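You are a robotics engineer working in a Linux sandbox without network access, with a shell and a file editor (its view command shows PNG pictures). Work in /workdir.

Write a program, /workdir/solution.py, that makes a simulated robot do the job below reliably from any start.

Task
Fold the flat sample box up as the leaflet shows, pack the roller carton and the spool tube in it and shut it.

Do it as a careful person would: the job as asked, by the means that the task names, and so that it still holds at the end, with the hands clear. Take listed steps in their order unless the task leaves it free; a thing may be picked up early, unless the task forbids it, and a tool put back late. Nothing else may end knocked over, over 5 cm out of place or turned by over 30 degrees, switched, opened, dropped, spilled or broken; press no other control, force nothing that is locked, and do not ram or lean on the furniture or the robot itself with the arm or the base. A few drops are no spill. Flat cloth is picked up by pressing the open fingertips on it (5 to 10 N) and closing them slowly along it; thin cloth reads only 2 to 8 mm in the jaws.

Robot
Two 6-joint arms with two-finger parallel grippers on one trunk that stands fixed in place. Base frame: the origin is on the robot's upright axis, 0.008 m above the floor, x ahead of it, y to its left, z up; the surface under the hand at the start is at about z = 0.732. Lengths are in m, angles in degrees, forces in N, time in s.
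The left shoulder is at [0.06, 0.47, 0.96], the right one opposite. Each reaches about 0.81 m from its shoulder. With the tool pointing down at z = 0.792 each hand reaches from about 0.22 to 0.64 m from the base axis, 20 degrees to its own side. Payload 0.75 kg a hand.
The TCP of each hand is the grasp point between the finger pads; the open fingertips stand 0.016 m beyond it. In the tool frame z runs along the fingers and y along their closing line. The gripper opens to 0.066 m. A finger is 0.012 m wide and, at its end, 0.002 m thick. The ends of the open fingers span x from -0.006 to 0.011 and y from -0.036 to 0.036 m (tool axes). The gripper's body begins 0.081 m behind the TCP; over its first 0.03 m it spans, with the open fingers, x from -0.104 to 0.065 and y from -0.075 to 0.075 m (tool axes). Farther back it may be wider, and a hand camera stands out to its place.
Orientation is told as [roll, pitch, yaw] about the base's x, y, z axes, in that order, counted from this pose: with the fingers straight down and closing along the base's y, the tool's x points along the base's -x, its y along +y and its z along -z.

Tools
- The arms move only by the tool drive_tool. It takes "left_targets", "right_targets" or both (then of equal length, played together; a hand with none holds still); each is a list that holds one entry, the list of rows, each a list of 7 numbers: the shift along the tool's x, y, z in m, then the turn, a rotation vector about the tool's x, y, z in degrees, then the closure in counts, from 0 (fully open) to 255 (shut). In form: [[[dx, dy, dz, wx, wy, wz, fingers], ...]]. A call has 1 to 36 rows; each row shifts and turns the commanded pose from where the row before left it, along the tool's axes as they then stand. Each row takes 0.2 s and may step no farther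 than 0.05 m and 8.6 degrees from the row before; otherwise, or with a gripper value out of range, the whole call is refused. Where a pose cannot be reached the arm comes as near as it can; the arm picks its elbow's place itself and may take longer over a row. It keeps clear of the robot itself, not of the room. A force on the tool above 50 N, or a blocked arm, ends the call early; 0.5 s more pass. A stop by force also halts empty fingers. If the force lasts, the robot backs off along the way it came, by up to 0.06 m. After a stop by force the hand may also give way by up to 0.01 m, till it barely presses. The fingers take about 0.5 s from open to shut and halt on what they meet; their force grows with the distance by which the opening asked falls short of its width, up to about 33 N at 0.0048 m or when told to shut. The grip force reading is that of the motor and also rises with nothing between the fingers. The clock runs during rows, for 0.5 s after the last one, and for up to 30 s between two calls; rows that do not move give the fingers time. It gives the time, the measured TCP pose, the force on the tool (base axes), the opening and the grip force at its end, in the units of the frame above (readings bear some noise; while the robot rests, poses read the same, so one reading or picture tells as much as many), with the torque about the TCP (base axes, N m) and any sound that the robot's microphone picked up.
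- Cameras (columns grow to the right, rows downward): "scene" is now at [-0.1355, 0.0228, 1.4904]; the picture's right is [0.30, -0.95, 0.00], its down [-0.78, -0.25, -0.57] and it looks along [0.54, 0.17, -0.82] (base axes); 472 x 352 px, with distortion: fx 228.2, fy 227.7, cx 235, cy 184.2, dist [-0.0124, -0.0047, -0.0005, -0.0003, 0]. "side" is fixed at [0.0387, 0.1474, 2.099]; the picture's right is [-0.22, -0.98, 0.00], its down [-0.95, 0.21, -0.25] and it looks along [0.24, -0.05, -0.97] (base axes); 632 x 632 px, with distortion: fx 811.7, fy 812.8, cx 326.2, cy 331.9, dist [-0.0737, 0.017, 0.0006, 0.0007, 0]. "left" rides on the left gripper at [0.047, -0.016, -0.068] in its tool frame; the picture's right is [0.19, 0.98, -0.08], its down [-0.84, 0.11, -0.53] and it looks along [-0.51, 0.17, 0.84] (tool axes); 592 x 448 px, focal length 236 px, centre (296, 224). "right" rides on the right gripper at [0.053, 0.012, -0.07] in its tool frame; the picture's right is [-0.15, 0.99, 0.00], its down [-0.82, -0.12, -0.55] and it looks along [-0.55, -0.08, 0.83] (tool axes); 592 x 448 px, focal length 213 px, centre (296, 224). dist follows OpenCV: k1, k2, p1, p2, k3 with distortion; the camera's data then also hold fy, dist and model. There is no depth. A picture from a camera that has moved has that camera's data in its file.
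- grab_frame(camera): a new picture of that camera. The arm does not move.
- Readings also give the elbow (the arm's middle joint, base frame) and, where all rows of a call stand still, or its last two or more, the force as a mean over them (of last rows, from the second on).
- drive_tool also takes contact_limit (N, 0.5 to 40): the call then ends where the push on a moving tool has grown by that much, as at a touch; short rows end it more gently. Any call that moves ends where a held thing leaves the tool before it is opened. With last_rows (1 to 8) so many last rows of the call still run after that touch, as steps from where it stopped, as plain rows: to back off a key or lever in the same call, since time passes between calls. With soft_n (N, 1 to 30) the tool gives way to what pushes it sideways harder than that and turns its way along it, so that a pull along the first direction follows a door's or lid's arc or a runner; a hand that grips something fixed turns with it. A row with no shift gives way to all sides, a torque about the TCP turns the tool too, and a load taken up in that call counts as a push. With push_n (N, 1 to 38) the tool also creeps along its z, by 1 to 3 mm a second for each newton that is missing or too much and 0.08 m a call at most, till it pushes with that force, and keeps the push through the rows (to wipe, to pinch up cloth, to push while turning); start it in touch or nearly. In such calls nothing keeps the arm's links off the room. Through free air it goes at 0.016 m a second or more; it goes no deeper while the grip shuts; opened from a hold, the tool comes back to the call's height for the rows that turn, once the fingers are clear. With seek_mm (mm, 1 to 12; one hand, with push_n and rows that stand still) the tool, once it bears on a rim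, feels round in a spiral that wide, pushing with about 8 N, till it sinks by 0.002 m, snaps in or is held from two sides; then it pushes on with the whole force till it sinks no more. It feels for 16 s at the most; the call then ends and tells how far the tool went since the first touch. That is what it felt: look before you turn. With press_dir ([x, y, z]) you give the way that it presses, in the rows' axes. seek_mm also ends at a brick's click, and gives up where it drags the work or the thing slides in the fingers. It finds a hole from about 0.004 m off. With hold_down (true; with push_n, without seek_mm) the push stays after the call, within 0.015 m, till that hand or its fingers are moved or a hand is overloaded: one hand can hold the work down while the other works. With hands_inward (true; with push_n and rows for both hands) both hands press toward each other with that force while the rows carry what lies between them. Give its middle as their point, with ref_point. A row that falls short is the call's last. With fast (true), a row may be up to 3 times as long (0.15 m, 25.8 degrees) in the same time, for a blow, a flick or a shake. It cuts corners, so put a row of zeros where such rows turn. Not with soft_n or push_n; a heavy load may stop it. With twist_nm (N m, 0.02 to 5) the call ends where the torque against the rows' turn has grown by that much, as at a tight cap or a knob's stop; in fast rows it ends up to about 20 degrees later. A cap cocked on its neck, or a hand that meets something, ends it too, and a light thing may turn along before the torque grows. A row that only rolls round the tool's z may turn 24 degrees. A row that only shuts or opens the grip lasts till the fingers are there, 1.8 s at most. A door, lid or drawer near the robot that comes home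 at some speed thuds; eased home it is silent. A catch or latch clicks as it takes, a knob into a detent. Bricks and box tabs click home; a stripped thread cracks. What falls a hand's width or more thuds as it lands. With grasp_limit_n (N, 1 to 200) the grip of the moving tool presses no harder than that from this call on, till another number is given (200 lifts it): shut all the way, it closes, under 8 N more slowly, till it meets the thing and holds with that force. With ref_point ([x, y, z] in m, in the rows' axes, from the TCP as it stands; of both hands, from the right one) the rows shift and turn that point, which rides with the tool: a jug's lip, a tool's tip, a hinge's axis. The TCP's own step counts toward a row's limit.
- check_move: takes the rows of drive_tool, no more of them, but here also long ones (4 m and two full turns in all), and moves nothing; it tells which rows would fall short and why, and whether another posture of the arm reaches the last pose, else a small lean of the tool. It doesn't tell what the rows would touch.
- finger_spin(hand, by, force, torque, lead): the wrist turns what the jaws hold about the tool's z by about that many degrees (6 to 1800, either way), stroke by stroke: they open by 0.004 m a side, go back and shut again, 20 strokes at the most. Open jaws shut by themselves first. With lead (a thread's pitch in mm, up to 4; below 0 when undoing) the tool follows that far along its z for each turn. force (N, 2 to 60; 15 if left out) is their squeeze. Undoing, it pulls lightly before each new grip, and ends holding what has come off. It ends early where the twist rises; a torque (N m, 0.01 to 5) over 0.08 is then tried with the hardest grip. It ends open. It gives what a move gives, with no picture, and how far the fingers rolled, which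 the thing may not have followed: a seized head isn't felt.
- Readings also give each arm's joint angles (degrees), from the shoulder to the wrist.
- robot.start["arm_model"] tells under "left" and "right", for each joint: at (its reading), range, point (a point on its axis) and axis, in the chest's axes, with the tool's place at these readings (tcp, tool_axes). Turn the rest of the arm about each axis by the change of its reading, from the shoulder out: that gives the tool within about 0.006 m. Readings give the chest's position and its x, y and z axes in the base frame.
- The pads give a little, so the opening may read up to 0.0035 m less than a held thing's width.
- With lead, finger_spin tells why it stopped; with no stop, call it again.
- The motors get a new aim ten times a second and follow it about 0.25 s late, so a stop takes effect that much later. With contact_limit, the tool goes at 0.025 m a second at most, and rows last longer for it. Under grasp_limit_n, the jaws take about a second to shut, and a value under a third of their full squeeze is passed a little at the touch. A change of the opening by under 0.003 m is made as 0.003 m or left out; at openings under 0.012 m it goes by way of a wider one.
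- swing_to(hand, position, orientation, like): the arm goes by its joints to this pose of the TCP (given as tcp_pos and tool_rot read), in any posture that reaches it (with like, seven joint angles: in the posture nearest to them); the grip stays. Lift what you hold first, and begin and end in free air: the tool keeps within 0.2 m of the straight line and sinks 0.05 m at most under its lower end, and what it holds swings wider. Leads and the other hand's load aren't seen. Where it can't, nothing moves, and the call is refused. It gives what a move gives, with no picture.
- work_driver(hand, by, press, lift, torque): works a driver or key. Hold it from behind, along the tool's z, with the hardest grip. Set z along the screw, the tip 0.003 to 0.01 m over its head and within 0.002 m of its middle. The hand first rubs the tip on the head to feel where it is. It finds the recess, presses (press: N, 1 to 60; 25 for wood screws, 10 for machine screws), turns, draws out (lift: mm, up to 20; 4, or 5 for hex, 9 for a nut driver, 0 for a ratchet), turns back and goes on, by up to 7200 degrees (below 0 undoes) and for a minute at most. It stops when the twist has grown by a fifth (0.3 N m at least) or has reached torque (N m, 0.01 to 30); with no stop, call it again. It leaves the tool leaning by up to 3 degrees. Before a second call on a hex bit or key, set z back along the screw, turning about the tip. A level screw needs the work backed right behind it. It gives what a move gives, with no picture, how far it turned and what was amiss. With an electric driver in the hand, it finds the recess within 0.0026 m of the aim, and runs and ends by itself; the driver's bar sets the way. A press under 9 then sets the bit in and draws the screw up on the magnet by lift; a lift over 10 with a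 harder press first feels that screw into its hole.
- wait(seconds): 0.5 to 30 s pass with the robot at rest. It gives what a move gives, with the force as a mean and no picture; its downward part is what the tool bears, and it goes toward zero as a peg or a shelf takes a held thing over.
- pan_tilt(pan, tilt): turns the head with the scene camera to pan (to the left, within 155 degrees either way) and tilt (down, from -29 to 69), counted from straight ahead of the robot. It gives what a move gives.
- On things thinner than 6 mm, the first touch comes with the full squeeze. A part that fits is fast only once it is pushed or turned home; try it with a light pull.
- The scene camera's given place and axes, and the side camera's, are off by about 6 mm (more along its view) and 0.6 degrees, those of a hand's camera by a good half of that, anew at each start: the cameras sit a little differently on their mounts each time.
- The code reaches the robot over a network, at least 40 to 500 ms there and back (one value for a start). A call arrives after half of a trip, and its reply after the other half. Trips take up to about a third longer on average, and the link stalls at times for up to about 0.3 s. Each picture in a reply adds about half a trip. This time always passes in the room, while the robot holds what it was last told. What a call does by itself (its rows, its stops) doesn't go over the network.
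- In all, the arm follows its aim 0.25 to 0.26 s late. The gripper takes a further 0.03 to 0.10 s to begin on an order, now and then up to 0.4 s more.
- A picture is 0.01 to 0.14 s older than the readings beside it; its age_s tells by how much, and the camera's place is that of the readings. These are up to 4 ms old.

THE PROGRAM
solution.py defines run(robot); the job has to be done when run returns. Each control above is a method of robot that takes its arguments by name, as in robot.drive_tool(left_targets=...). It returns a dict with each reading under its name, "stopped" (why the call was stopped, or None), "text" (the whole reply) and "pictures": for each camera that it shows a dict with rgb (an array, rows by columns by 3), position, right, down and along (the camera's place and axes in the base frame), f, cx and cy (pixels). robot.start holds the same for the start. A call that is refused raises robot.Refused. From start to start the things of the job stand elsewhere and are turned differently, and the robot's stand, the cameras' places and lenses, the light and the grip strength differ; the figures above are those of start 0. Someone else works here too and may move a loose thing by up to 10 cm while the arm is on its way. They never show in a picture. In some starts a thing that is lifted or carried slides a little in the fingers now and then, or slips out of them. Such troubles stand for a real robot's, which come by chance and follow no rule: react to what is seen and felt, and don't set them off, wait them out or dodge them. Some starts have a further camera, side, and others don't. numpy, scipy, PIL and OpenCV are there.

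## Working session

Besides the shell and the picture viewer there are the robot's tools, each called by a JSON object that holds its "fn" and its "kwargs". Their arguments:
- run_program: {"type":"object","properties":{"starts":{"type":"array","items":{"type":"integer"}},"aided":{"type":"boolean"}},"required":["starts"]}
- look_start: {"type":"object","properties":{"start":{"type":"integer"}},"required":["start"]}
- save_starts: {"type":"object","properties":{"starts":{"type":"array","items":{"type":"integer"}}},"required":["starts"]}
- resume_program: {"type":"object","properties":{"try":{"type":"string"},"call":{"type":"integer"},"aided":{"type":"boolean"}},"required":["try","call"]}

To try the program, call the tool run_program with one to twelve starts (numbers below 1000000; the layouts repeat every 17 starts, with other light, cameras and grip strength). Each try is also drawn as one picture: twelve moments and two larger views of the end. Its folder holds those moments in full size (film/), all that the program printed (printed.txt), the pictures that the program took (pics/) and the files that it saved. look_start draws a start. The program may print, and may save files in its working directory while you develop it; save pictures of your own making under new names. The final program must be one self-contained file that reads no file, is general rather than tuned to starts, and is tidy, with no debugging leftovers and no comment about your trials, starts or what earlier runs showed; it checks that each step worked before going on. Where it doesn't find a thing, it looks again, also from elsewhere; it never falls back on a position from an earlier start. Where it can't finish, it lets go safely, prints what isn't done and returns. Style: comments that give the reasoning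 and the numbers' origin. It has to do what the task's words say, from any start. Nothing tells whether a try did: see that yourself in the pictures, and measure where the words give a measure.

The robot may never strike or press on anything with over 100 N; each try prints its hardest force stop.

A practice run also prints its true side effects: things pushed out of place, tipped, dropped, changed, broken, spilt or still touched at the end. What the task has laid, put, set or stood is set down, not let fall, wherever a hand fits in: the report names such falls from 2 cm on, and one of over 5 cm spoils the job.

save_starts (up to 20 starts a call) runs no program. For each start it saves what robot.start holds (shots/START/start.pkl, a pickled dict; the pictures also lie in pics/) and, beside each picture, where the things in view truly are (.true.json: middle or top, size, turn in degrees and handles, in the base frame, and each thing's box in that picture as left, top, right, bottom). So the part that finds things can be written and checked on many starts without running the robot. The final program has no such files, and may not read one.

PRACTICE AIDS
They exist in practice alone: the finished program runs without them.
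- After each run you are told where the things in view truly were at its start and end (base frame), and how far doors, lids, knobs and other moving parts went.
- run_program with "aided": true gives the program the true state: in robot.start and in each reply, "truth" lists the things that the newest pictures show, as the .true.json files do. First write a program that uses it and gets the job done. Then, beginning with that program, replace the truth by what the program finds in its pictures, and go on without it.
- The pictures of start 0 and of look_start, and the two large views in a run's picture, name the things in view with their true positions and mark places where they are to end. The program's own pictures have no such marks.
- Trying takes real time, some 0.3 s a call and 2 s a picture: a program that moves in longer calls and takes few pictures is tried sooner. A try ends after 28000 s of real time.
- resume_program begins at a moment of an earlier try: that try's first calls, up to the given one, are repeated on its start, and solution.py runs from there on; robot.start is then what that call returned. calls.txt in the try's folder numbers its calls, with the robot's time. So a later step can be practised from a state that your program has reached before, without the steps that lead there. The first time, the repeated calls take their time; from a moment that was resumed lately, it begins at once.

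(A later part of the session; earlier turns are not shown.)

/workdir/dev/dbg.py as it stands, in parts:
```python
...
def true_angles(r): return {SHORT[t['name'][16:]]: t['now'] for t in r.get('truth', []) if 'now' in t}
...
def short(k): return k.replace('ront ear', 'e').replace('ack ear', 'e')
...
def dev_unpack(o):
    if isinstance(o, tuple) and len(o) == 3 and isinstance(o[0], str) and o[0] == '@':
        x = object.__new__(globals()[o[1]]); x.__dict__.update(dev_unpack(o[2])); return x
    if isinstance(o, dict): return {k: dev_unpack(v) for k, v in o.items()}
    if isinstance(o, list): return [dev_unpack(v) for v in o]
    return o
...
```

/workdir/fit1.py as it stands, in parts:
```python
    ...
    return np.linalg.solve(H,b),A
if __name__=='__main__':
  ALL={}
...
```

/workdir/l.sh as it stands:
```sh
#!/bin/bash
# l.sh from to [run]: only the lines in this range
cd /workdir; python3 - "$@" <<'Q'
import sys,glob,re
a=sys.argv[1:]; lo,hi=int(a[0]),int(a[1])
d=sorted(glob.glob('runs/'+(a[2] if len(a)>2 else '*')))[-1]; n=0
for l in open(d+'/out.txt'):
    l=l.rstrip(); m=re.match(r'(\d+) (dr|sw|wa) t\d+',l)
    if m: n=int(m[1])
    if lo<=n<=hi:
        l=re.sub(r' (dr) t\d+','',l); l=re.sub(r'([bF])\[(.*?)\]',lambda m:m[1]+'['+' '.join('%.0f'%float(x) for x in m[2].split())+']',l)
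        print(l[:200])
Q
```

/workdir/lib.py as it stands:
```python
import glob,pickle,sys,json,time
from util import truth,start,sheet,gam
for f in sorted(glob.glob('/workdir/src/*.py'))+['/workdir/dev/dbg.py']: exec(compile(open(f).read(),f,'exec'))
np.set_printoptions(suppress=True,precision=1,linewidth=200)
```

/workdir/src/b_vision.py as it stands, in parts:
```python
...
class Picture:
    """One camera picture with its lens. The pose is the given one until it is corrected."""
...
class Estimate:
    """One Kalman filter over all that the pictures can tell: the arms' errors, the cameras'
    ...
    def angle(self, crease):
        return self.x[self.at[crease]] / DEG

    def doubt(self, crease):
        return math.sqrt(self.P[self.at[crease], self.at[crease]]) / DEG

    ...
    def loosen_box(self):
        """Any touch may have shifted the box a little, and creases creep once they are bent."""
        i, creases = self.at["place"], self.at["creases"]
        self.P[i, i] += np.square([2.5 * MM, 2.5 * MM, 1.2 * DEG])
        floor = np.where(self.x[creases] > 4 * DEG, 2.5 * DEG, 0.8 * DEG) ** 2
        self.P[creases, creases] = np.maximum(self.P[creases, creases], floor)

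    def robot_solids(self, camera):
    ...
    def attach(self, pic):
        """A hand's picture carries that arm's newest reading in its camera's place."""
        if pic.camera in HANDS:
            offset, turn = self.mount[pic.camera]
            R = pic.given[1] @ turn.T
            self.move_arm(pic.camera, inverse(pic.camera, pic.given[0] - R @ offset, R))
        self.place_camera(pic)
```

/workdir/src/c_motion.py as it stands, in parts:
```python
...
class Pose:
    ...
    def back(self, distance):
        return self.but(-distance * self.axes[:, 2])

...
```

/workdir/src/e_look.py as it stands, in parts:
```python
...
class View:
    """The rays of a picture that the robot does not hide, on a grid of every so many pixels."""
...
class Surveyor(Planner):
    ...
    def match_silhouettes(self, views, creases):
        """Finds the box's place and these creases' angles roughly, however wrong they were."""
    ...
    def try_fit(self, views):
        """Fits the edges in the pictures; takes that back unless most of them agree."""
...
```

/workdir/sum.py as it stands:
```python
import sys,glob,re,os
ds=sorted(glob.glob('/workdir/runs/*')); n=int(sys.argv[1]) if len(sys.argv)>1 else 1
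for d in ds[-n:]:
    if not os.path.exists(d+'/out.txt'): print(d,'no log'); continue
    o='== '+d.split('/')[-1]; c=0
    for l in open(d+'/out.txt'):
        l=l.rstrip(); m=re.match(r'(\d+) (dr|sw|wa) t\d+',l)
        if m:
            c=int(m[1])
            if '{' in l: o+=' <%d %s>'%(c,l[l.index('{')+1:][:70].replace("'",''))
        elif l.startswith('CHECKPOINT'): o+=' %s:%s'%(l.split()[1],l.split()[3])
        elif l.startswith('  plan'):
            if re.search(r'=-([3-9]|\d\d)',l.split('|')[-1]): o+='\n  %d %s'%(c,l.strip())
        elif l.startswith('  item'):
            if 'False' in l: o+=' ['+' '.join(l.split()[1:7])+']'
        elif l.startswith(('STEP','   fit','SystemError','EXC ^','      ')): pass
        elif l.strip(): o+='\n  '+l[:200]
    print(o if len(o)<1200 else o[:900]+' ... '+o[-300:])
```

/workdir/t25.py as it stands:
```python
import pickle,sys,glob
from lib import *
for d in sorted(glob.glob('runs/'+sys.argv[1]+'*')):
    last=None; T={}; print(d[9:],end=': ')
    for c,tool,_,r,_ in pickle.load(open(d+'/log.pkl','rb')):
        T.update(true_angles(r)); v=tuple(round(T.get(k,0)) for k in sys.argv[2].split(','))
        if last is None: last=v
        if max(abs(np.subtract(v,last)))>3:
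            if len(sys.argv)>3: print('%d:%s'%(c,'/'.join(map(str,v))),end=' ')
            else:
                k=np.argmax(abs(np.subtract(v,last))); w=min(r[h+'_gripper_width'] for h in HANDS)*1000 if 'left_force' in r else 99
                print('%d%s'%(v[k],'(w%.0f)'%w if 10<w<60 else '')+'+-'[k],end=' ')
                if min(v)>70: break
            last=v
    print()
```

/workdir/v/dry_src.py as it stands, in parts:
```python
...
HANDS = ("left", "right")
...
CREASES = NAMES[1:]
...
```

```bash
cd /workdir && python3 sum.py 6
```

```text
== 043_start0 1:18 2:43 3:122 4:200 5:228 6:256 7:276
  MISHAP 301 the front stays at 53 degrees @ lock_front>roll_front>require <333 stopped: stopped in row 3 (left hand): the force on the tool passed>
  MISHAP 333 stopped in row 3 (left hand): the force on the tool passed its limit at 55 N (the readings are from after the stop); the commanded pose is now the mea @ lock_front>roll_front>move>drive
== 043_start2 1:18 2:43 3:113
  MISHAP 155 the fingers have missed a side @ second_side>raise_side>take_side
  MISHAP 167 the box cannot be made out @ inspect
== 043_start3 1:18 2:43 3:110 4:163 5:191 6:219 7:239 <256 heard: click, click}> 8:269 9:295 10:350 11:366 12:381
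  MISHAP 398 the box is not where it was @ shut>tuck_wings>look
  MISHAP 417 the box is not where it was @ shut>tuck_wings>look
== 043_start5 1:18 2:31 3:114 4:170 5:199 6:227 7:247
  MISHAP 273 the front stays at 51 degrees @ lock_front>roll_front>require <305 heard: click, click}> 8:318 9:344 <393 right hand out of reach, approached as far as the arm can: row 8 (r>
  MISHAP 393 row 8 (row 8: joint 5 at its end (1 is at the shoulder); short by 0.01 m and 0.0 degrees) @ fold_wings>bend>withdraw>move>drive
== 043_start7 1:18 2:31 3:120
  141 plan take a side left 1 side- 1 0 0 | deck=-11 3s 4:196 5:224 6:252 7:272
  MISHAP 297 the front stays at 52 degrees @ lock_front>roll_front>require <328 heard: click, click}> 8:342 9:368
  MISHAP 421 the box cannot be made out @ fold_wings>bend>inspect
== 043_start9 1:18 2:43 3:126 4:182 5:211 6:239 7:259
  MISHAP 284 the front stays at 51 degrees @ lock_front>roll_front>require <315 heard: click, click}> 8:329 9:355 10:415 11:431 12:446
  MISHAP 468 the box is not where it was @ shut>tuck_flap>look
```

```bash
cd /workdir && cat t23.py | head -20; python3 t23.py 043_start0 043_start3 043_start5 043_start7 043_start9 2>&1 | cut -c1-900; ./l.sh 262 274 043_start5 | cut -c1-260
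```

```text
import pickle,sys,glob
from lib import *
for d in sys.argv[1:]:
    d=sorted(glob.glob('runs/'+d))[-1]
    last=None; T={}; print(d,end=': ')
    for c,tool,_,r,_ in pickle.load(open(d+'/log.pkl','rb')):
        T.update(true_angles(r)); v=tuple(round(T.get(k,0)) for k in ('front','top','inner'))
        if last is None or max(abs(np.subtract(v,last)))>1 or r.get('heard'): print('%d:%d/%d/%d%s'%(c,*v,'!' if r.get('heard') else ''),end=' '); last=v
    print()
runs/043_start0: 1:0/0/0 267:8/5/4 268:91/49/12 269:49/24/2 281:44/24/1 283:41/24/1 287:81/64/32 288:80/71/46 289:91/87/23 290:91/90/23 291:91/97/23 293:91/98/27 296:63/64/24 297:52/57/22 312:45/57/22 321:33/57/22 324:36/57/22 328:80/69/48 329:90/74/36 330:91/76/56 331:91/78/56 332:91/85/42 333:87/82/38 
runs/043_start3: 1:0/0/0 230:8/5/4 231:91/51/12 232:48/25/2 244:46/25/1 250:85/74/63 251:90/77/55 252:91/73/97 253:90/68/112 255:90/70/110 256:90/81/100! 267:89/87/92 286:90/76/103 
runs/043_start5: 1:0/0/0 238:8/5/4 239:91/52/12 240:48/26/2 252:46/26/1 259:90/96/35 260:90/97/39 261:90/90/70 262:90/88/72 268:52/56/41 284:50/56/41 293:48/56/41 299:87/80/62 300:88/85/67 301:90/70/110 304:90/74/106 305:90/80/101! 316:90/90/90 335:90/74/105 
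runs/043_start7: 1:0/0/0 204:-2/0/1 205:0/0/0 263:7/5/4 264:91/52/12 265:48/26/2 283:90/97/36 284:88/97/39 285:90/86/76 286:90/81/83 287:90/79/86 290:89/81/84 291:89/83/83 292:52/54/47 308:50/54/47 323:86/75/68 324:86/75/66 325:90/69/111 327:90/71/109 328:90/80/101! 332:90/80/99 340:90/89/90 359:90/82/97 
runs/043_start9: 1:0/0/0 191:-2/0/1 192:0/0/0 250:7/6/5 251:91/52/12 252:49/26/2 264:46/26/1 270:90/97/34 271:89/98/38 272:90/80/84 273:90/74/95 274:90/72/98 277:90/72/100 279:52/53/55 295:50/52/54 310:88/46/75 311:88/72/78 312:90/72/108 314:90/75/105 315:90/79/101! 327:90/89/90 346:90/81/98 
262 R b[87 -46 12] e[0.4 -2.5 -3.6] F[8 8 2] w1.9
263 L b[-52 68 28] e[-1.3 -6.2 11.9] F[1 -2 14] w18.5  side+=91
264 L b[-52 68 28] e[-1.4 -6.2 11.8] F[-0 1 21] w18.5
265 L b[-52 68 27] e[-1.3 -6.4 11.0] F[-1 1 28] w18.7
266 L b[-52 68 26] e[-1.3 -6.3 10.0] F[-0 1 26] w19.5
267 L b[-52 68 24] e[-1.3 -6.3 8.1] F[-1 0 16] w20.6
268 L b[-51 64 74] e[-0.8 2.3 -1.1] F[-0 1 -3] w30.7  front=52 fe-=77 inner=41 side-=76 top=56
269 R b[84 -53 73] e[-1.6 1.1 -1.6] F[5 3 -1] w29.8  fe+=76 side+=75
270 R b[-191 -254 247] e[-0.1 0.9 0.6] F[-1 -2 -1] w64.3
271 L b[-57 54 209] e[-1.3 0.1 -0.3] F[2 -5 0] w65.9
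   fit left 0.82 [3.7 -2.3 0.1] -0.5 inner=55(41) side+=89(75) top=44(56)
   fit scene 0.88 [2.6 -1.2 0.1] -0.7 inner=55(41) side+=89(75) top=44(56)
MISHAP 273 the front stays at 51 degrees @ lock_front>roll_front>require
274 L b[-85 65 270] e[-1.3 0.3 -2.9] F[0 -0 -1] w65.9
```

```bash
cd /workdir && ./l.sh 247 258 043_start3 | cut -c1-200; echo; ./l.sh 256 261 043_start5 | cut -c1-200; echo; ./l.sh 299 307 043_start5 | cut -c1-200;  echo; ./l.sh 284 296 043_start0 | cut -c1-200; echo; ./l.sh 318 333 043_start0 | cut -c1-200
```

```text
247 L b[-78 129 74] e[-1.0 0.1 0.8] F[-1 3 1] w65.9
   fit right 0.84 [1.1 0.4 -1.3] -0.1 fe+=75(86) inner=7(1)
   fit left 0.80 [0.8 0.7 -1.3] -0.3 fe+=76(86) inner=7(1)
250 L b[-84 54 29] e[-6.0 -0.8 -2.0] F[1 -7 1] w65.9 box [420 -34 751] 6 t0 front=85 fe+=89 fe-=89 inner=63 side-=89 top=74
251 L b[-55 67 31] e[-4.7 0.3 5.5] F[-1 -2 10] w37.4 box [419 -31 751] 5 t0 front=90 fe-=93 inner=55 top=77
252 L b[-54 69 32] e[-4.1 -5.6 16.2] F[-2 1 13] w13.5 box [423 -38 751] 6 t0 inner=97 top=73
253 R b[89 -31 11] e[3.1 -8.2 -2.9] F[8 5 2] w1.7  fe-=90 inner=112 top=68
254 L b[-54 68 32] e[-3.8 -5.9 16.2] F[-3 4 16] w10.3
255 L b[-54 68 32] e[-3.8 -6.0 15.8] F[-2 2 23] w10.3
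256 L b[-54 68 30] e[-3.8 -6.4 14.4] F[-3 3 31] w10.4  inner=100 top=81 {'heard': 'click, click'}
257 L b[-54 68 26] e[-3.7 -5.9 9.7] F[-1 1 26] w11.0
258 L b[-54 68 24] e[-3.8 -5.9 7.4] F[0 -5 16] w11.0

259 L b[-78 52 31] e[-0.4 -1.1 0.3] F[3 -6 1] w65.9  front=90 fe+=90 fe-=90 inner=35 side-=90 top=96
260 L b[-52 68 27] e[-1.4 0.5 2.1] F[2 -5 6] w36.1 box [393 -40 734] -3 t0 back=0 inner=39
261 L b[-52 69 28] e[-1.6 -5.7 11.8] F[1 -3 8] w18.7 box [394 -45 734] -2 t0 inner=70 top=90

299 L b[-71 70 29] e[-4.3 -0.1 -4.4] F[-3 4 2] w65.9  front=87 fe+=89 fe-=89 inner=62 side-=89 top=80
300 L b[-52 69 21] e[-1.5 1.9 -4.1] F[4 -8 1] w35.9  inner=67 top=85
301 L b[-54 71 22] e[-3.1 -3.6 6.1] F[-1 -1 4] w10.7  front=90 inner=110 top=70
302 R b[85 -27 11] e[-1.5 -4.1 -3.2] F[7 6 3] w1.9 box [402 -36 735] 2 t0
303 L b[-53 69 22] e[-3.0 -4.9 5.9] F[2 -6 8] w10.9
304 L b[-54 69 22] e[-3.3 -5.0 5.4] F[2 -6 14] w10.7  inner=106 top=74
305 L b[-53 70 21] e[-3.0 -4.7 4.8] F[1 -1 20] w10.9  inner=101 top=80 {'heard': 'click, click'}
306 L b[-55 70 15] e[-4.8 -4.2 -0.9] F[2 -4 16] w11.8
307 L b[-55 70 15] e[-4.8 -4.0 -1.4] F[2 -6 5] w11.8

284 L b[-76 132 73] e[1.3 2.5 0.1] F[-2 2 1] w65.5
   fit right 0.85 [0.1 -2.5 -0.0] -0.2 front=49(41) fe+=77(84) inner=6(1) top=20(24)
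   fit left 0.60 [-0.0 -1.4 -0.0] -0.3 front=49(41) fe+=76(84) inner=6(1)
287 L b[-65 49 55] e[12.3 -8.4 23.3] F[2 -4 12] w66.0  front=81 fe+=89 fe-=110 inner=32 side-=82 top=64
288 L b[-43 63 45] e[7.4 -3.9 20.4] F[-0 -2 16] w36.2  fe-=102 inner=46 side-=92 top=71
289 L b[-42 65 48] e[8.3 -9.4 32.4] F[-0 -1 20] w0.0  front=91 fe-=93 inner=23 side-=89 top=87
290 R b[86 -24 11] e[-0.2 -0.6 -3.6] F[8 7 1] w1.8  side+=91 top=90
291 L b[-42 64 47] e[8.2 -10.0 31.1] F[-0 1 25] w0.0  top=97
292 L b[-42 64 47] e[8.2 -10.0 31.0] F[-0 1 31] w0.0  fe-=90
293 L b[-42 64 47] e[8.3 -10.1 30.8] F[-1 2 44] w0.0  inner=27
294 L b[-42 64 47] e[8.3 -10.2 30.8] F[-1 2 44] w0.0
295 L b[-42 64 47] e[8.3 -10.1 30.8] F[-2 3 40] w0.0
296 L b[-50 64 76] e[0.3 2.0 0.7] F[-1 1 -3] w30.0  front=63 fe-=82 inner=24 side-=77 top=64

318 R b[93 -22 67] e[1.0 0.9 1.1] F[-3 -3 1] w33.8
   fit right 0.78 [1.0 -2.0 -0.2] -0.7 front=51(45) inner=37(22) top=41(57)
320 R b[92 -21 13] e[0.0 2.0 2.5] F[-2 -2 2] w33.8
321 R b[89 -23 16] e[2.1 -0.0 1.8] F[5 3 -1] w2.0 box [357 1 736] 0 t1 front=33 fe+=80 side+=86
322 R b[126 -55 17] e[-1.4 4.5 2.3] F[-1 0 1] w1.9 box [395 -30 736] 0 t1
323 R b[84 -21 12] e[-2.2 1.8 -1.9] F[-3 -0 9] w1.9 box [394 -32 734] -1 t0
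  plan roll the front wall left -1 | wrist=6 0s
324 L b[-78 95 78] e[-0.8 -0.2 -0.0] F[-2 3 1] w65.8  front=36
   fit right 0.80 [1.0 -2.0 -0.2] -0.2 front=51(36) fe+=77(82) fe-=80(76) inner=37(22) top=42(57)
   fit left 0.54 [0.7 -1.9 -0.2] -0.3 front=51(36) fe+=77(82) inner=37(22) top=41(57)
   fit scene 0.79 [0.7 -1.7 -0.3] -0.5 front=50(37) fe+=77(82) inner=37(22) top=42(57)
328 L b[-76 58 42] e[-8.1 -11.2 9.1] F[-5 -0 15] w65.5  front=80 fe+=89 fe-=102 inner=48 side-=92 top=69
329 L b[-58 57 43] e[-7.6 -9.8 18.3] F[-6 -1 26] w37.4  front=90 fe-=94 inner=36 side-=87 top=74
330 L b[-57 67 46] e[-7.0 -7.3 29.5] F[-12 14 29] w12.8  fe+=94 inner=56
331 R b[87 -23 12] e[0.6 -0.4 -2.3] F[9 9 0] w2.0  top=78
332 L b[-57 66 46] e[-6.5 -7.8 29.5] F[-11 12 37] w12.4  inner=42 side+=89 top=85
333 L b[-57 66 45] e[-6.7 -8.3 29.1] F[-11 13 47] w20.9  front=87 fe+=89 fe-=90 inner=38 top=82 {'stopped': 'stopped in row 3 (left hand): the force on the tool passed its limit at 55 N (the readings 
MISHAP 333 stopped in row 3 (left hand): the force on the tool passed its limit at 55 N (the readings are from after the stop); the commanded pose is now the mea @ lock_front>roll_front>move>drive
EXC ^^^^^^^^^
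SystemError: mishap
```

```bash
cd /workdir && python3 t25.py 043 back,lid,flap x 2>&1 | cut -c1-900; ./l.sh 128 167 043_start2 | cut -c1-170
```

```text
start0: 
start2: 
start3: 284:10/8/-4 285:14/17/-10 286:77/29/-1 288:42/21/-3 290:38/21/-1 335:34/23/1 336:34/14/104 338:20/40/60 339:19/26/60 393:19/97/60 395:42/97/60 402:44/67/60 404:35/54/60 
start5: 333:11/8/-5 334:15/16/-10 335:82/25/-2 337:42/20/-3 363:40/24/-1 367:40/20/-1 390:39/21/102 392:21/44/57 393:20/24/56 
start7: 357:10/8/-4 358:14/16/-10 359:85/22/-1 361:44/18/-2 400:40/15/-1 408:39/19/-1 409:39/15/102 411:19/43/56 412:18/16/57 
start9: 344:11/8/-4 345:15/16/-10 346:85/21/-2 348:45/17/-3 389:41/14/-1 401:39/18/102 403:20/41/57 404:18/15/58 457:18/84/58 459:58/84/58 463:58/95/57 
128 L b[-186 499 243] e[0.0 -1.1 -0.5] F[3 0 1] w64.7
129 R b[91 -24 67] e[-0.4 -0.5 0.2] F[-2 -2 1] w33.0
   fit right 0.94 [-0.8 -6.1 0.6] -0.2
131 R b[92 -24 11] e[-0.6 -0.9 -0.6] F[-1 -0 1] w33.0
132 R b[87 -24 14] e[0.3 -0.5 -0.6] F[3 4 -3] w1.9  side+=89
133 R b[133 97 15] e[0.0 -1.2 -0.1] F[-3 -6 2] w1.9 box [399 18 738] 0 t1
134 R b[85 -39 60] e[-1.6 0.9 -1.4] F[5 5 -1] w39.8 box [399 18 736] 0 t0 side+=75
135 R b[2 -74 210] e[0.3 -2.2 -2.0] F[4 4 0] w63.8
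   fit right 0.95 [-1.3 -5.4 0.5] -0.4
   fit scene 0.88 [-1.7 -5.7 0.4] -0.4
  plan lever up a side left 40 side- -1 50 0 |  0s
138 R b[-194 -313 242] e[0.8 0.2 -1.4] F[1 2 1] w63.8
139 L b[-105 45 16] e[0.8 -1.5 -0.6] F[-2 3 1] w64.7
   fit left 0.91 [-1.6 -6.3 0.5] -0.3
141 L b[-105 46 -0] e[0.0 -0.5 0.2] F[-2 3 10] w64.7
142 L b[-107 46 -1] e[-3.0 -0.6 -0.3] F[-2 4 9] w60.8
143 L b[-107 46 -0] e[-3.2 -0.8 -0.9] F[-2 2 24] w60.7
144 L b[-100 47 8] e[1.1 -0.0 -3.0] F[-3 1 27] w47.3
145 L b[-94 47 14] e[1.2 0.4 -4.8] F[-4 2 21] w41.8
146 L b[-99 48 9] e[2.1 1.1 -2.4] F[4 -5 2] w44.2
147 L b[-106 46 16] e[0.3 -0.1 0.2] F[3 -4 -2] w66.0 box [403 17 736] -1 t0
148 L b[-96 47 64] e[-2.0 0.8 -0.7] F[-0 0 -3] w66.0
149 L b[1 49 208] e[-1.8 -0.2 -0.6] F[0 -0 -2] w66.0
   fit left 0.73 [-2.4 -4.9 0.6] 0.3 side-=30(2)
   fit scene 0.73 [-2.7 -5.3 0.5] 0.4 side-=27(2)
  plan take a side left 1 side- 1 0 -20 | deck=5 1s
152 L b[-107 -2 60] e[0.5 0.9 0.7] F[0 -1 1] w63.0
   fit left 0.91 [-2.9 -5.6 0.6] 0.5 side-=23(2)
154 L b[-107 -4 5] e[1.2 -0.4 1.3] F[-0 0 1] w63.0
155 L b[-87 -3 18] e[-0.9 0.4 0.4] F[-2 3 1] w0.0 box [415 16 736] -3 t0
MISHAP 155 the fingers have missed a side @ second_side>raise_side>take_side
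156 L b[-87 20 83] e[-0.9 -0.5 -0.2] F[2 -4 -2] w24.0
157 sw t320 L b[-92 26 137] e[-5.3 5.4 53.8] F[-0 0 -2] w24.0
158 sw t322 L b[-123 446 241] e[-36.3 425.7 82.1] F[2 0 0] w24.0
159 L b[0 29 209] e[-3.6 -0.8 0.4] F[-4 4 -1] w66.0
   fit left 0.16 [-28.3 -4.7 0.6] 6.2 side+=39(75) side-=80(2)
   fit scene 0.43 [-26.2 -4.7 0.5] 6.0 side+=40(75) side-=79(2)
162 L b[-0 30 209] e[-2.1 0.5 0.5] F[-4 5 -1] w66.0
   fit left 0.36 [-14.7 -4.6 0.6] 3.2 side+=39(75) side-=65(2)
   fit scene 0.61 [-12.5 -5.1 0.5] 2.9 side+=41(75) side-=65(2)
165 L b[-28 65 191] e[-0.7 -1.3 -1.2] F[3 -4 -0] w66.0
   fit left 0.15 [-34.5 -1.7 0.7] 7.5 side+=47(75) side-=92(2)
   fit scene 0.41 [-33.6 -2.9 0.6] 7.7 side+=47(75) side-=92(2)
MISHAP 167 the box cannot be made out @ inspect
EXC ^^^^^^^^^
SystemError: mishap
```

```bash
cd /workdir
cat t25.py; for r in 032 033; do python3 t25.py $r back,lid,flap,wing+,wing- x 2>&1 | cut -c1-1100; done; grep -h "plan bend the flap\|plan bend the wing" runs/032*/out.txt runs/033*/out.txt runs/043*/out.txt; ./l.sh 452 467 043_start9 | cut -c1-230
```

```text
import pickle,sys,glob
from lib import *
for d in sorted(glob.glob('runs/'+sys.argv[1]+'*')):
    last=None; T={}; print(d[9:],end=': ')
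    for c,tool,_,r,_ in pickle.load(open(d+'/log.pkl','rb')):
        T.update(true_angles(r)); v=tuple(round(T.get(k,0)) for k in sys.argv[2].split(','))
        if last is None: last=v
        if max(abs(np.subtract(v,last)))>3:
            if len(sys.argv)>3: print('%d:%s'%(c,'/'.join(map(str,v))),end=' ')
            else:
                k=np.argmax(abs(np.subtract(v,last))); w=min(r[h+'_gripper_width'] for h in HANDS)*1000 if 'left_force' in r else 99
                print('%d%s'%(v[k],'(w%.0f)'%w if 10<w<60 else '')+'+-'[k],end=' ')
                if min(v)>70: break
            last=v
    print()
start15: 290:0/0/64/1/1 291:0/0/33/1/1 305:1/2/48/1/1 306:91/17/3/1/1 308:58/8/11/1/1 309:44/5/15/1/1 319:42/6/15/101/1 321:43/4/15/62/1 322:43/4/15/58/1 331:54/5/15/58/102 333:42/5/15/58/64 334:42/5/15/58/59 342:29/5/102/58/59 344:41/5/64/58/59 345:41/5/59/58/59 393:41/42/59/58/59 395:90/42/59/58/59 398:90/56/59/98/108 399:90/62/59/87/87 409:90/80/106/87/87 410:88/82/94/87/87 411:90/92/88/88/88 
start0: 
start14: 305:0/0/48/0/0 306:0/0/29/0/0 327:0/2/48/0/0 328:90/15/4/0/0 330:53/11/12/0/0 331:44/9/16/0/0 341:41/12/16/101/0 343:41/12/16/63/0 344:41/12/16/59/0 345:41/8/16/59/0 353:39/9/16/59/101 355:38/9/16/59/63 356:38/9/16/59/58 364:29/7/103/59/58 366:38/7/64/59/58 367:38/7/60/59/58 414:38/43/60/59/58 416:90/43/60/59/58 419:90/57/60/97/109 420:90/61/60/87/87 430:90/77/105/87/88 431:89/80/95/87/88 432:90/93/87/88/88 
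start2: 
start5: 
  plan bend the wing+ right 1 (106, -205, 115) {} |  0s
  plan bend the wing- right -1 (-106, -228, 55) {'back': (None, 55)} | wrist=7 0s
  plan bend the flap right 1 (0.0, -280, 90) {'back': (None, 30)} |  0s
  plan bend the wing+ right 1 (106, -205, 115) {} |  0s
  plan bend the wing- right -1 (-106, -228, 55) {} | wrist=10 deck=-2 0s
  plan bend the flap right 1 (0.0, -280, 90) {'back': (None, 30)} |  0s
  plan bend the wing+ right 1 (106, -228, 115) {} |  0s
  plan bend the wing+ right 1 (106, -228, 115) {} |  0s
  plan bend the wing- right -1 (-106, -228, 55) {} | wrist=13 0s
  plan bend the wing- right -1 (-106, -228, 55) {} | wrist=13 0s
  plan bend the flap right 1 (0.0, -280, 90) {'back': (None, 12)} |  0s
  plan bend the flap right 1 (0.0, -280, 90) {'back': (None, 12)} |  0s
  plan bend the wing+ right 1 (106, -228, 115) {} |  0s
  plan bend the wing+ right 1 (106, -228, 115) {} |  0s
  plan bend the wing- right -1 (-106, -228, 55) {} |  0s
  plan bend the wing- right -1 (-106, -228, 55) {} |  0s
  plan bend the flap right 1 (0.0, -280, 90) {'back': (None, 12)} |  0s
  plan bend the flap right 1 (0.0, -280, 90) {'back': (None, 12)} |  0s
  plan bend the wing+ right 1 (106, -228, 115) {} |  0s
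  plan bend the wing+ right 1 (106, -228, 115) {} |  0s
  plan bend the wing- right -1 (-106, -228, 55) {} | wrist=13 0s
  plan bend the wing- right -1 (-106, -228, 55) {} | wrist=13 0s
  plan bend the flap right 1 (0.0, -280, 90) {'back': (None, 20)} |  0s
  plan bend the flap right 1 (0.0, -280, 90) {'back': (None, 12)} |  0s
  plan bend the wing+ right 1 (106, -228, 115) {} |  0s
  plan bend the wing+ right 1 (106, -228, 115) {} |  0s
  plan bend the wing- right -1 (-106, -228, 55) {} |  0s
  plan bend the wing- right -1 (-106, -228, 55) {} |  0s
  plan bend the flap right 1 (0.0, -280, 90) {'back': (None, 20)} |  0s
  plan bend the flap right 1 (0.0, -280, 90) {'back': (None, 12)} |  0s
452 L b[-96 36 41] e[1.2 1.3 1.0] F[-1 1 1] w2.0 box [356 1 744] -17 t0
453 L b[-86 19 41] e[1.0 1.8 0.6] F[-5 3 16] w2.0
  plan raise the lid right 1 45 | bench=11 card=-1 0s
454 R b[77 -227 80] e[-1.8 -2.3 -2.4] F[-1 -1 2] w65.8
   fit left 0.76 [2.4 -0.4 -2.1] 0.4 back=31(18) be-=83(78) flap=64(58) fe-=85(90) lid=-2(15) top=88(81) wing-=84(59)
   fit right 0.68 [2.7 -0.3 -2.1] 0.4 back=30(18) flap=64(58) fe+=85(90) fe-=85(90) lid=-2(15) top=87(81) wing-=84(59)
457 R b[74 -1 110] e[-0.1 0.2 -1.3] F[-3 -4 1] w62.8  be+=87 be-=87 lid=84 wing+=54 wing-=55
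458 L b[-90 66 88] e[-1.6 -1.3 -1.6] F[2 -2 -1] w24.0
  plan reach the near wing left -1 5 |  0s
459 L b[-85 -5 156] e[0.5 0.6 0.6] F[-2 3 -0] w65.0  back=58
   fit left 0.47 [2.6 1.4 -2.1] 0.2 back=89(58) be+=79(87) be-=81(87) flap=63(58) lid=39(84) top=86(81) wing+=59(54) wing-=85(55)
   fit right 0.25 [2.7 1.7 -2.1] 0.1 back=89(58) be+=78(87) be-=81(87) flap=64(58) lid=39(84) top=86(81) wing+=60(54) wing-=85(55)
   fit scene 0.67 [3.0 0.9 -2.2] 0.8 back=92(58) be+=79(87) be-=81(87) flap=64(58) fe+=85(90) fe-=85(90) lid=45(84) top=87(81) wing+=59(54) wing-=84(55)
463 L b[-51 19 92] e[3.9 6.8 -1.0] F[-1 0 1] w58.7 R b[56 14 96] e[3.2 0.7 5.4] F[1 -5 8] w56.0 box [346 6 743] -17 t0 lid=95 side+=92 wing+=50 wing-=40
464 L b[-65 20 85] e[2.4 4.2 0.2] F[-1 3 3] w62.0 R b[62 20 82] e[-3.8 2.8 -0.1] F[4 4 -0] w62.8 box [341 8 743] -14 t0 lid=98 wing+=39 wing-=30
465 L b[-88 17 129] e[-0.1 0.5 -1.1] F[2 -4 -2] w61.7
  plan tuck the flap in left 1 -15 | other hand=15 0s
466 L b[2 39 132] e[-1.2 -0.8 1.3] F[-3 4 -0] w64.8
   fit left 0.12 [16.8 -8.7 -2.2] -1.4 back=94(56) be+=78(88) be-=82(87) flap=64(57) fe+=85(90) fe-=85(90) lid=65(98) top=87(81) wing+=87(40) wing-=87(31)
   fit scene 0.24 [17.5 -7.7 -2.1] -3.7 back=91(56) be+=78(88) be-=81(87) flap=64(57) fe+=85(90) fe-=85(90) lid=62(98) top=87(81) wing+=87(40) wing-=89(31)
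MISHAP 468 the box is not where it was @ shut>tuck_flap>look
EXC ^^^^^^^^^
SystemError: mishap
```

```bash
cd /workdir && nproc && free -g | head -2 && cat > insp_db.py <<'E'
# all (hand, scene) picture pairs of aided runs, with the state before and the truth
from lib import *
db={}
for d in sorted(sum((glob.glob('runs/%s*'%p) for p in sys.argv[1:]),[])):
    log=pickle.load(open(d+'/log.pkl','rb')); step=0
    ck=[int(l.split()[3]) for l in open(d+'/out.txt') if l.startswith('CHECKPOINT')]
    first=[int(l.split()[1]) for l in open(d+'/out.txt') if l.startswith('STEP')][0]
    for k in range(1,len(log)-1):
        p,a,b=log[k-1:k+2]
        if p[1]!='grab_frame' and a[1]==b[1]=='grab_frame' and 'scene' in b[3]['pictures'] and 'scene' not in a[3]['pictures']:
            step=first+sum(c<a[0] for c in ck)
            T={**true_angles(a[3]),**true_angles(b[3])}
            if max(T.values(),default=0)<1.5: continue
            box=[t for t in a[3]['truth']+b[3]['truth'] if t['name']=='flat sample box']
            db[d[5:],a[0]]=(step,{**a[3]['pictures'],**b[3]['pictures']},a[4],T,box[0] if box else None)
pickle.dump(db,open('insp.pkl','wb')); print(len(db))
E
python3 insp_db.py 032 033 042 043; cat > insp_test.py <<'E'
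from lib import *
import lib, os, multiprocessing as mp
Estimate.fit=lib._fit
db=pickle.load(open('/workdir/insp.pkl','rb'))
def setup(key):
    step,pics,st,T,box=db[key]; job=dev_unpack(pickle.loads(st)); views=[]
    for cam in pics:
        pic=Picture(cam,pics[cam]); job.est.attach(pic); views.append(View(pic,job.est.robot_solids(cam),4 if cam in HANDS else 2))
    return job,views,T,step
def one(key):
    job,views,T,step=setup(key); est=job.est; t0=time.process_time(); a0={c:(est.angle(c),est.doubt(c)) for c in CREASES}
    if hasattr(job,'make_out'): ok=job.make_out(views)
    else:
        unsure=[c for c in CREASES if est.doubt(c)>5]; est.loosen_box(); job.match_silhouettes(views,unsure); ok=job.try_fit(views)
    tol=lambda c: 25 if c in('top','inner') else 12 if 'ear' in c else 8
    bad=' '.join('%s=%.0f%s>%.0f(%.0f)'%(short(c),a0[c][0],'?'*int(a0[c][1]>5),est.angle(c),v) for c,v in T.items() if abs(est.angle(c)-v)>tol(c))
    return key,step,ok,job.last,bad,time.process_time()-t0
if __name__=='__main__':
    cv2.setNumThreads(1)
    with mp.Pool() as p: R=p.map(one,list(db),4)
    for key,step,ok,last,bad,t in R:
        if (bad or not ok) and '-q' not in sys.argv: print(key[0].replace('_start','.'),key[1],'s%d'%step,'' if ok else 'FAIL','%.2f'%last,bad)
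    print(len(R),'bad',sum(bool(r[4]) for r in R),'fail',sum(not r[2] for r in R),'time %.1f max %.1f'%(np.mean([r[5] for r in R]),max(r[5] for r in R)))
E
export OMP_NUM_THREADS=1 OPENBLAS_NUM_THREADS=1; time python3 insp_test.py
```

```text
2
               total        used        free      shared  buff/cache   available
Mem:               3           0           2           0           1           3
401
033.14 286 s7  0.89 front=90?>81(90)
033.14 437 s12  0.77 flap=87?>68(87)
033.14 443 s12  0.82 flap=68?>63(87) wing-=84?>76(88)
033.14 460 s12  0.80 lid=90?>84(93) wing-=75>77(88)
042.0 314 s7 FAIL 0.37 top=53?>32(1) front=50?>19(33) side+=86>86(74)
042.0 398 s7  0.80 side+=89>83(74)
042.2 330 s7  0.91 fe+=76?>61(77)
042.2 340 s7  0.85 fe+=61>60(76)
042.2 364 s7  0.86 fe+=60>59(77)
042.2 370 s7  0.88 fe+=59?>55(77)
042.2 380 s7  0.85 fe+=55>54(76)
042.2 404 s7  0.86 fe+=55>54(77)
042.2 410 s7  0.88 fe+=54?>54(77)
042.2 420 s7  0.84 fe+=55>53(76)
042.2 444 s7  0.85 fe+=53>54(77)
042.3 330 s8  0.66 back=44?>52(40)
042.3 339 s8  0.69 lid=6?>16(27)
042.3 406 s8 FAIL 0.55 
042.5 272 s6  0.65 front=48?>24(0)
042.5 343 s6  0.75 inner=20?>21(46)
042.5 410 s6  0.61 inner=20?>17(64) front=48?>35(6)
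042.5 464 s7  0.67 inner=53?>35(64) top=53?>39(1) side+=85>86(76)
042.7 290 s7  0.82 top=53?>39(78) inner=53?>56(101) side-=72>73(89)
042.7 364 s8  0.82 flap=8?>12(23)
042.7 376 s8  0.83 flap=15?>-1(42)
042.7 388 s8  0.82 flap=2?>-7(46)
042.7 417 s8  0.72 front=90?>78(89) flap=-5>-4(46)
042.7 421 s8  0.89 flap=-4>-5(46)
042.7 431 s8  0.79 flap=-1?>-9(46)
042.7 443 s8  0.77 flap=-6?>-8(46)
042.7 455 s8  0.77 flap=-5?>-8(47)
042.7 483 s8  0.72 front=91?>81(89) side-=89?>44(89) flap=-7>-7(47)
042.7 496 s8  0.76 flap=-4?>-11(48) side-=44>44(89)
042.7 508 s8  0.79 flap=-8?>-12(48) side-=44>44(89) top=64>60(88)
042.7 520 s8  0.81 flap=-9?>-12(48) side-=44>45(89) top=60>55(88) inner=113>118(91)
042.7 529 s8  0.71 top=56>57(88) side-=45>43(89) inner=119>118(91)
042.7 533 s8  0.65 top=57>58(88) inner=118>118(91) side-=43>44(89)
042.9 439 s9 FAIL 0.54 flap=60?>6(58) back=43>43(31)
042.9 442 s9  0.70 flap=60?>44(58)
042.9 445 s9  0.64 flap=60?>67(58) back=43>40(31)
042.9 467 s10  0.69 front=74?>78(90)
043.2 150 s3  0.73 side-=21?>27(2)
043.2 160 s3 FAIL 0.32 side+=76?>40(75) side-=88?>80(2)
043.2 163 s3 FAIL 0.51 side+=76?>36(75) side-=88?>72(2)
043.2 166 s3 FAIL 0.30 side-=88?>90(2) side+=76?>46(75)
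043.3 341 s9 FAIL 0.47 back=37>37(19) flap=60?>-5(60)
043.3 344 s9 FAIL 0.46 back=37>37(19) flap=60?>24(60)
043.3 347 s9 FAIL 0.49 back=37>37(19) flap=60?>-29(60)
043.3 363 s10  0.82 wing-=78>78(58)
043.3 378 s11  0.79 wing-=78>78(58)
043.3 383 s12  0.73 wing-=78>78(58)
043.3 406 s12  0.68 lid=42?>66(54) wing-=78?>71(56) front=86?>65(90)
043.5 272 s7  0.86 side+=92>89(75)
043.5 278 s7  0.88 fe-=76?>61(77) fe+=75?>61(76)
043.5 288 s7  0.85 fe+=62>58(76) fe-=61>59(76)
043.7 302 s7  0.87 fe-=76?>60(78)
043.7 312 s7  0.85 fe-=61>61(77)
043.7 414 s9 FAIL 0.45 back=40>40(18) flap=60?>-38(57)
043.7 417 s9 FAIL 0.35 back=40>40(18) flap=60?>-3(57)
043.7 420 s9 FAIL 0.31 back=40>40(18) flap=60?>-39(57)
043.9 289 s7  0.95 fe+=78?>60(80) fe-=77?>61(80)
043.9 299 s7  0.86 fe+=58>57(79) fe-=59>58(80)
043.9 406 s9 FAIL 0.45 back=40>40(18) flap=60?>-36(58)
043.9 409 s9 FAIL 0.35 back=40>40(18) flap=60?>6(58)
043.9 412 s9 FAIL 0.28 back=40>40(18) flap=60?>-44(58)
043.9 428 s10  0.86 wing-=87>86(59) back=36>32(18)
043.9 443 s11  0.84 wing-=86>85(59) back=32>31(18)
043.9 448 s12  0.72 back=31>30(18) wing-=85>86(59)
043.9 467 s12 FAIL 0.24 wing+=87>87(40) lid=62>62(98) back=92>92(56) wing-=87>87(31)
401 bad 68 fail 16 time 0.6 max 3.7
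real	2m48.890s
user	5m22.545s
sys	0m8.378s
```

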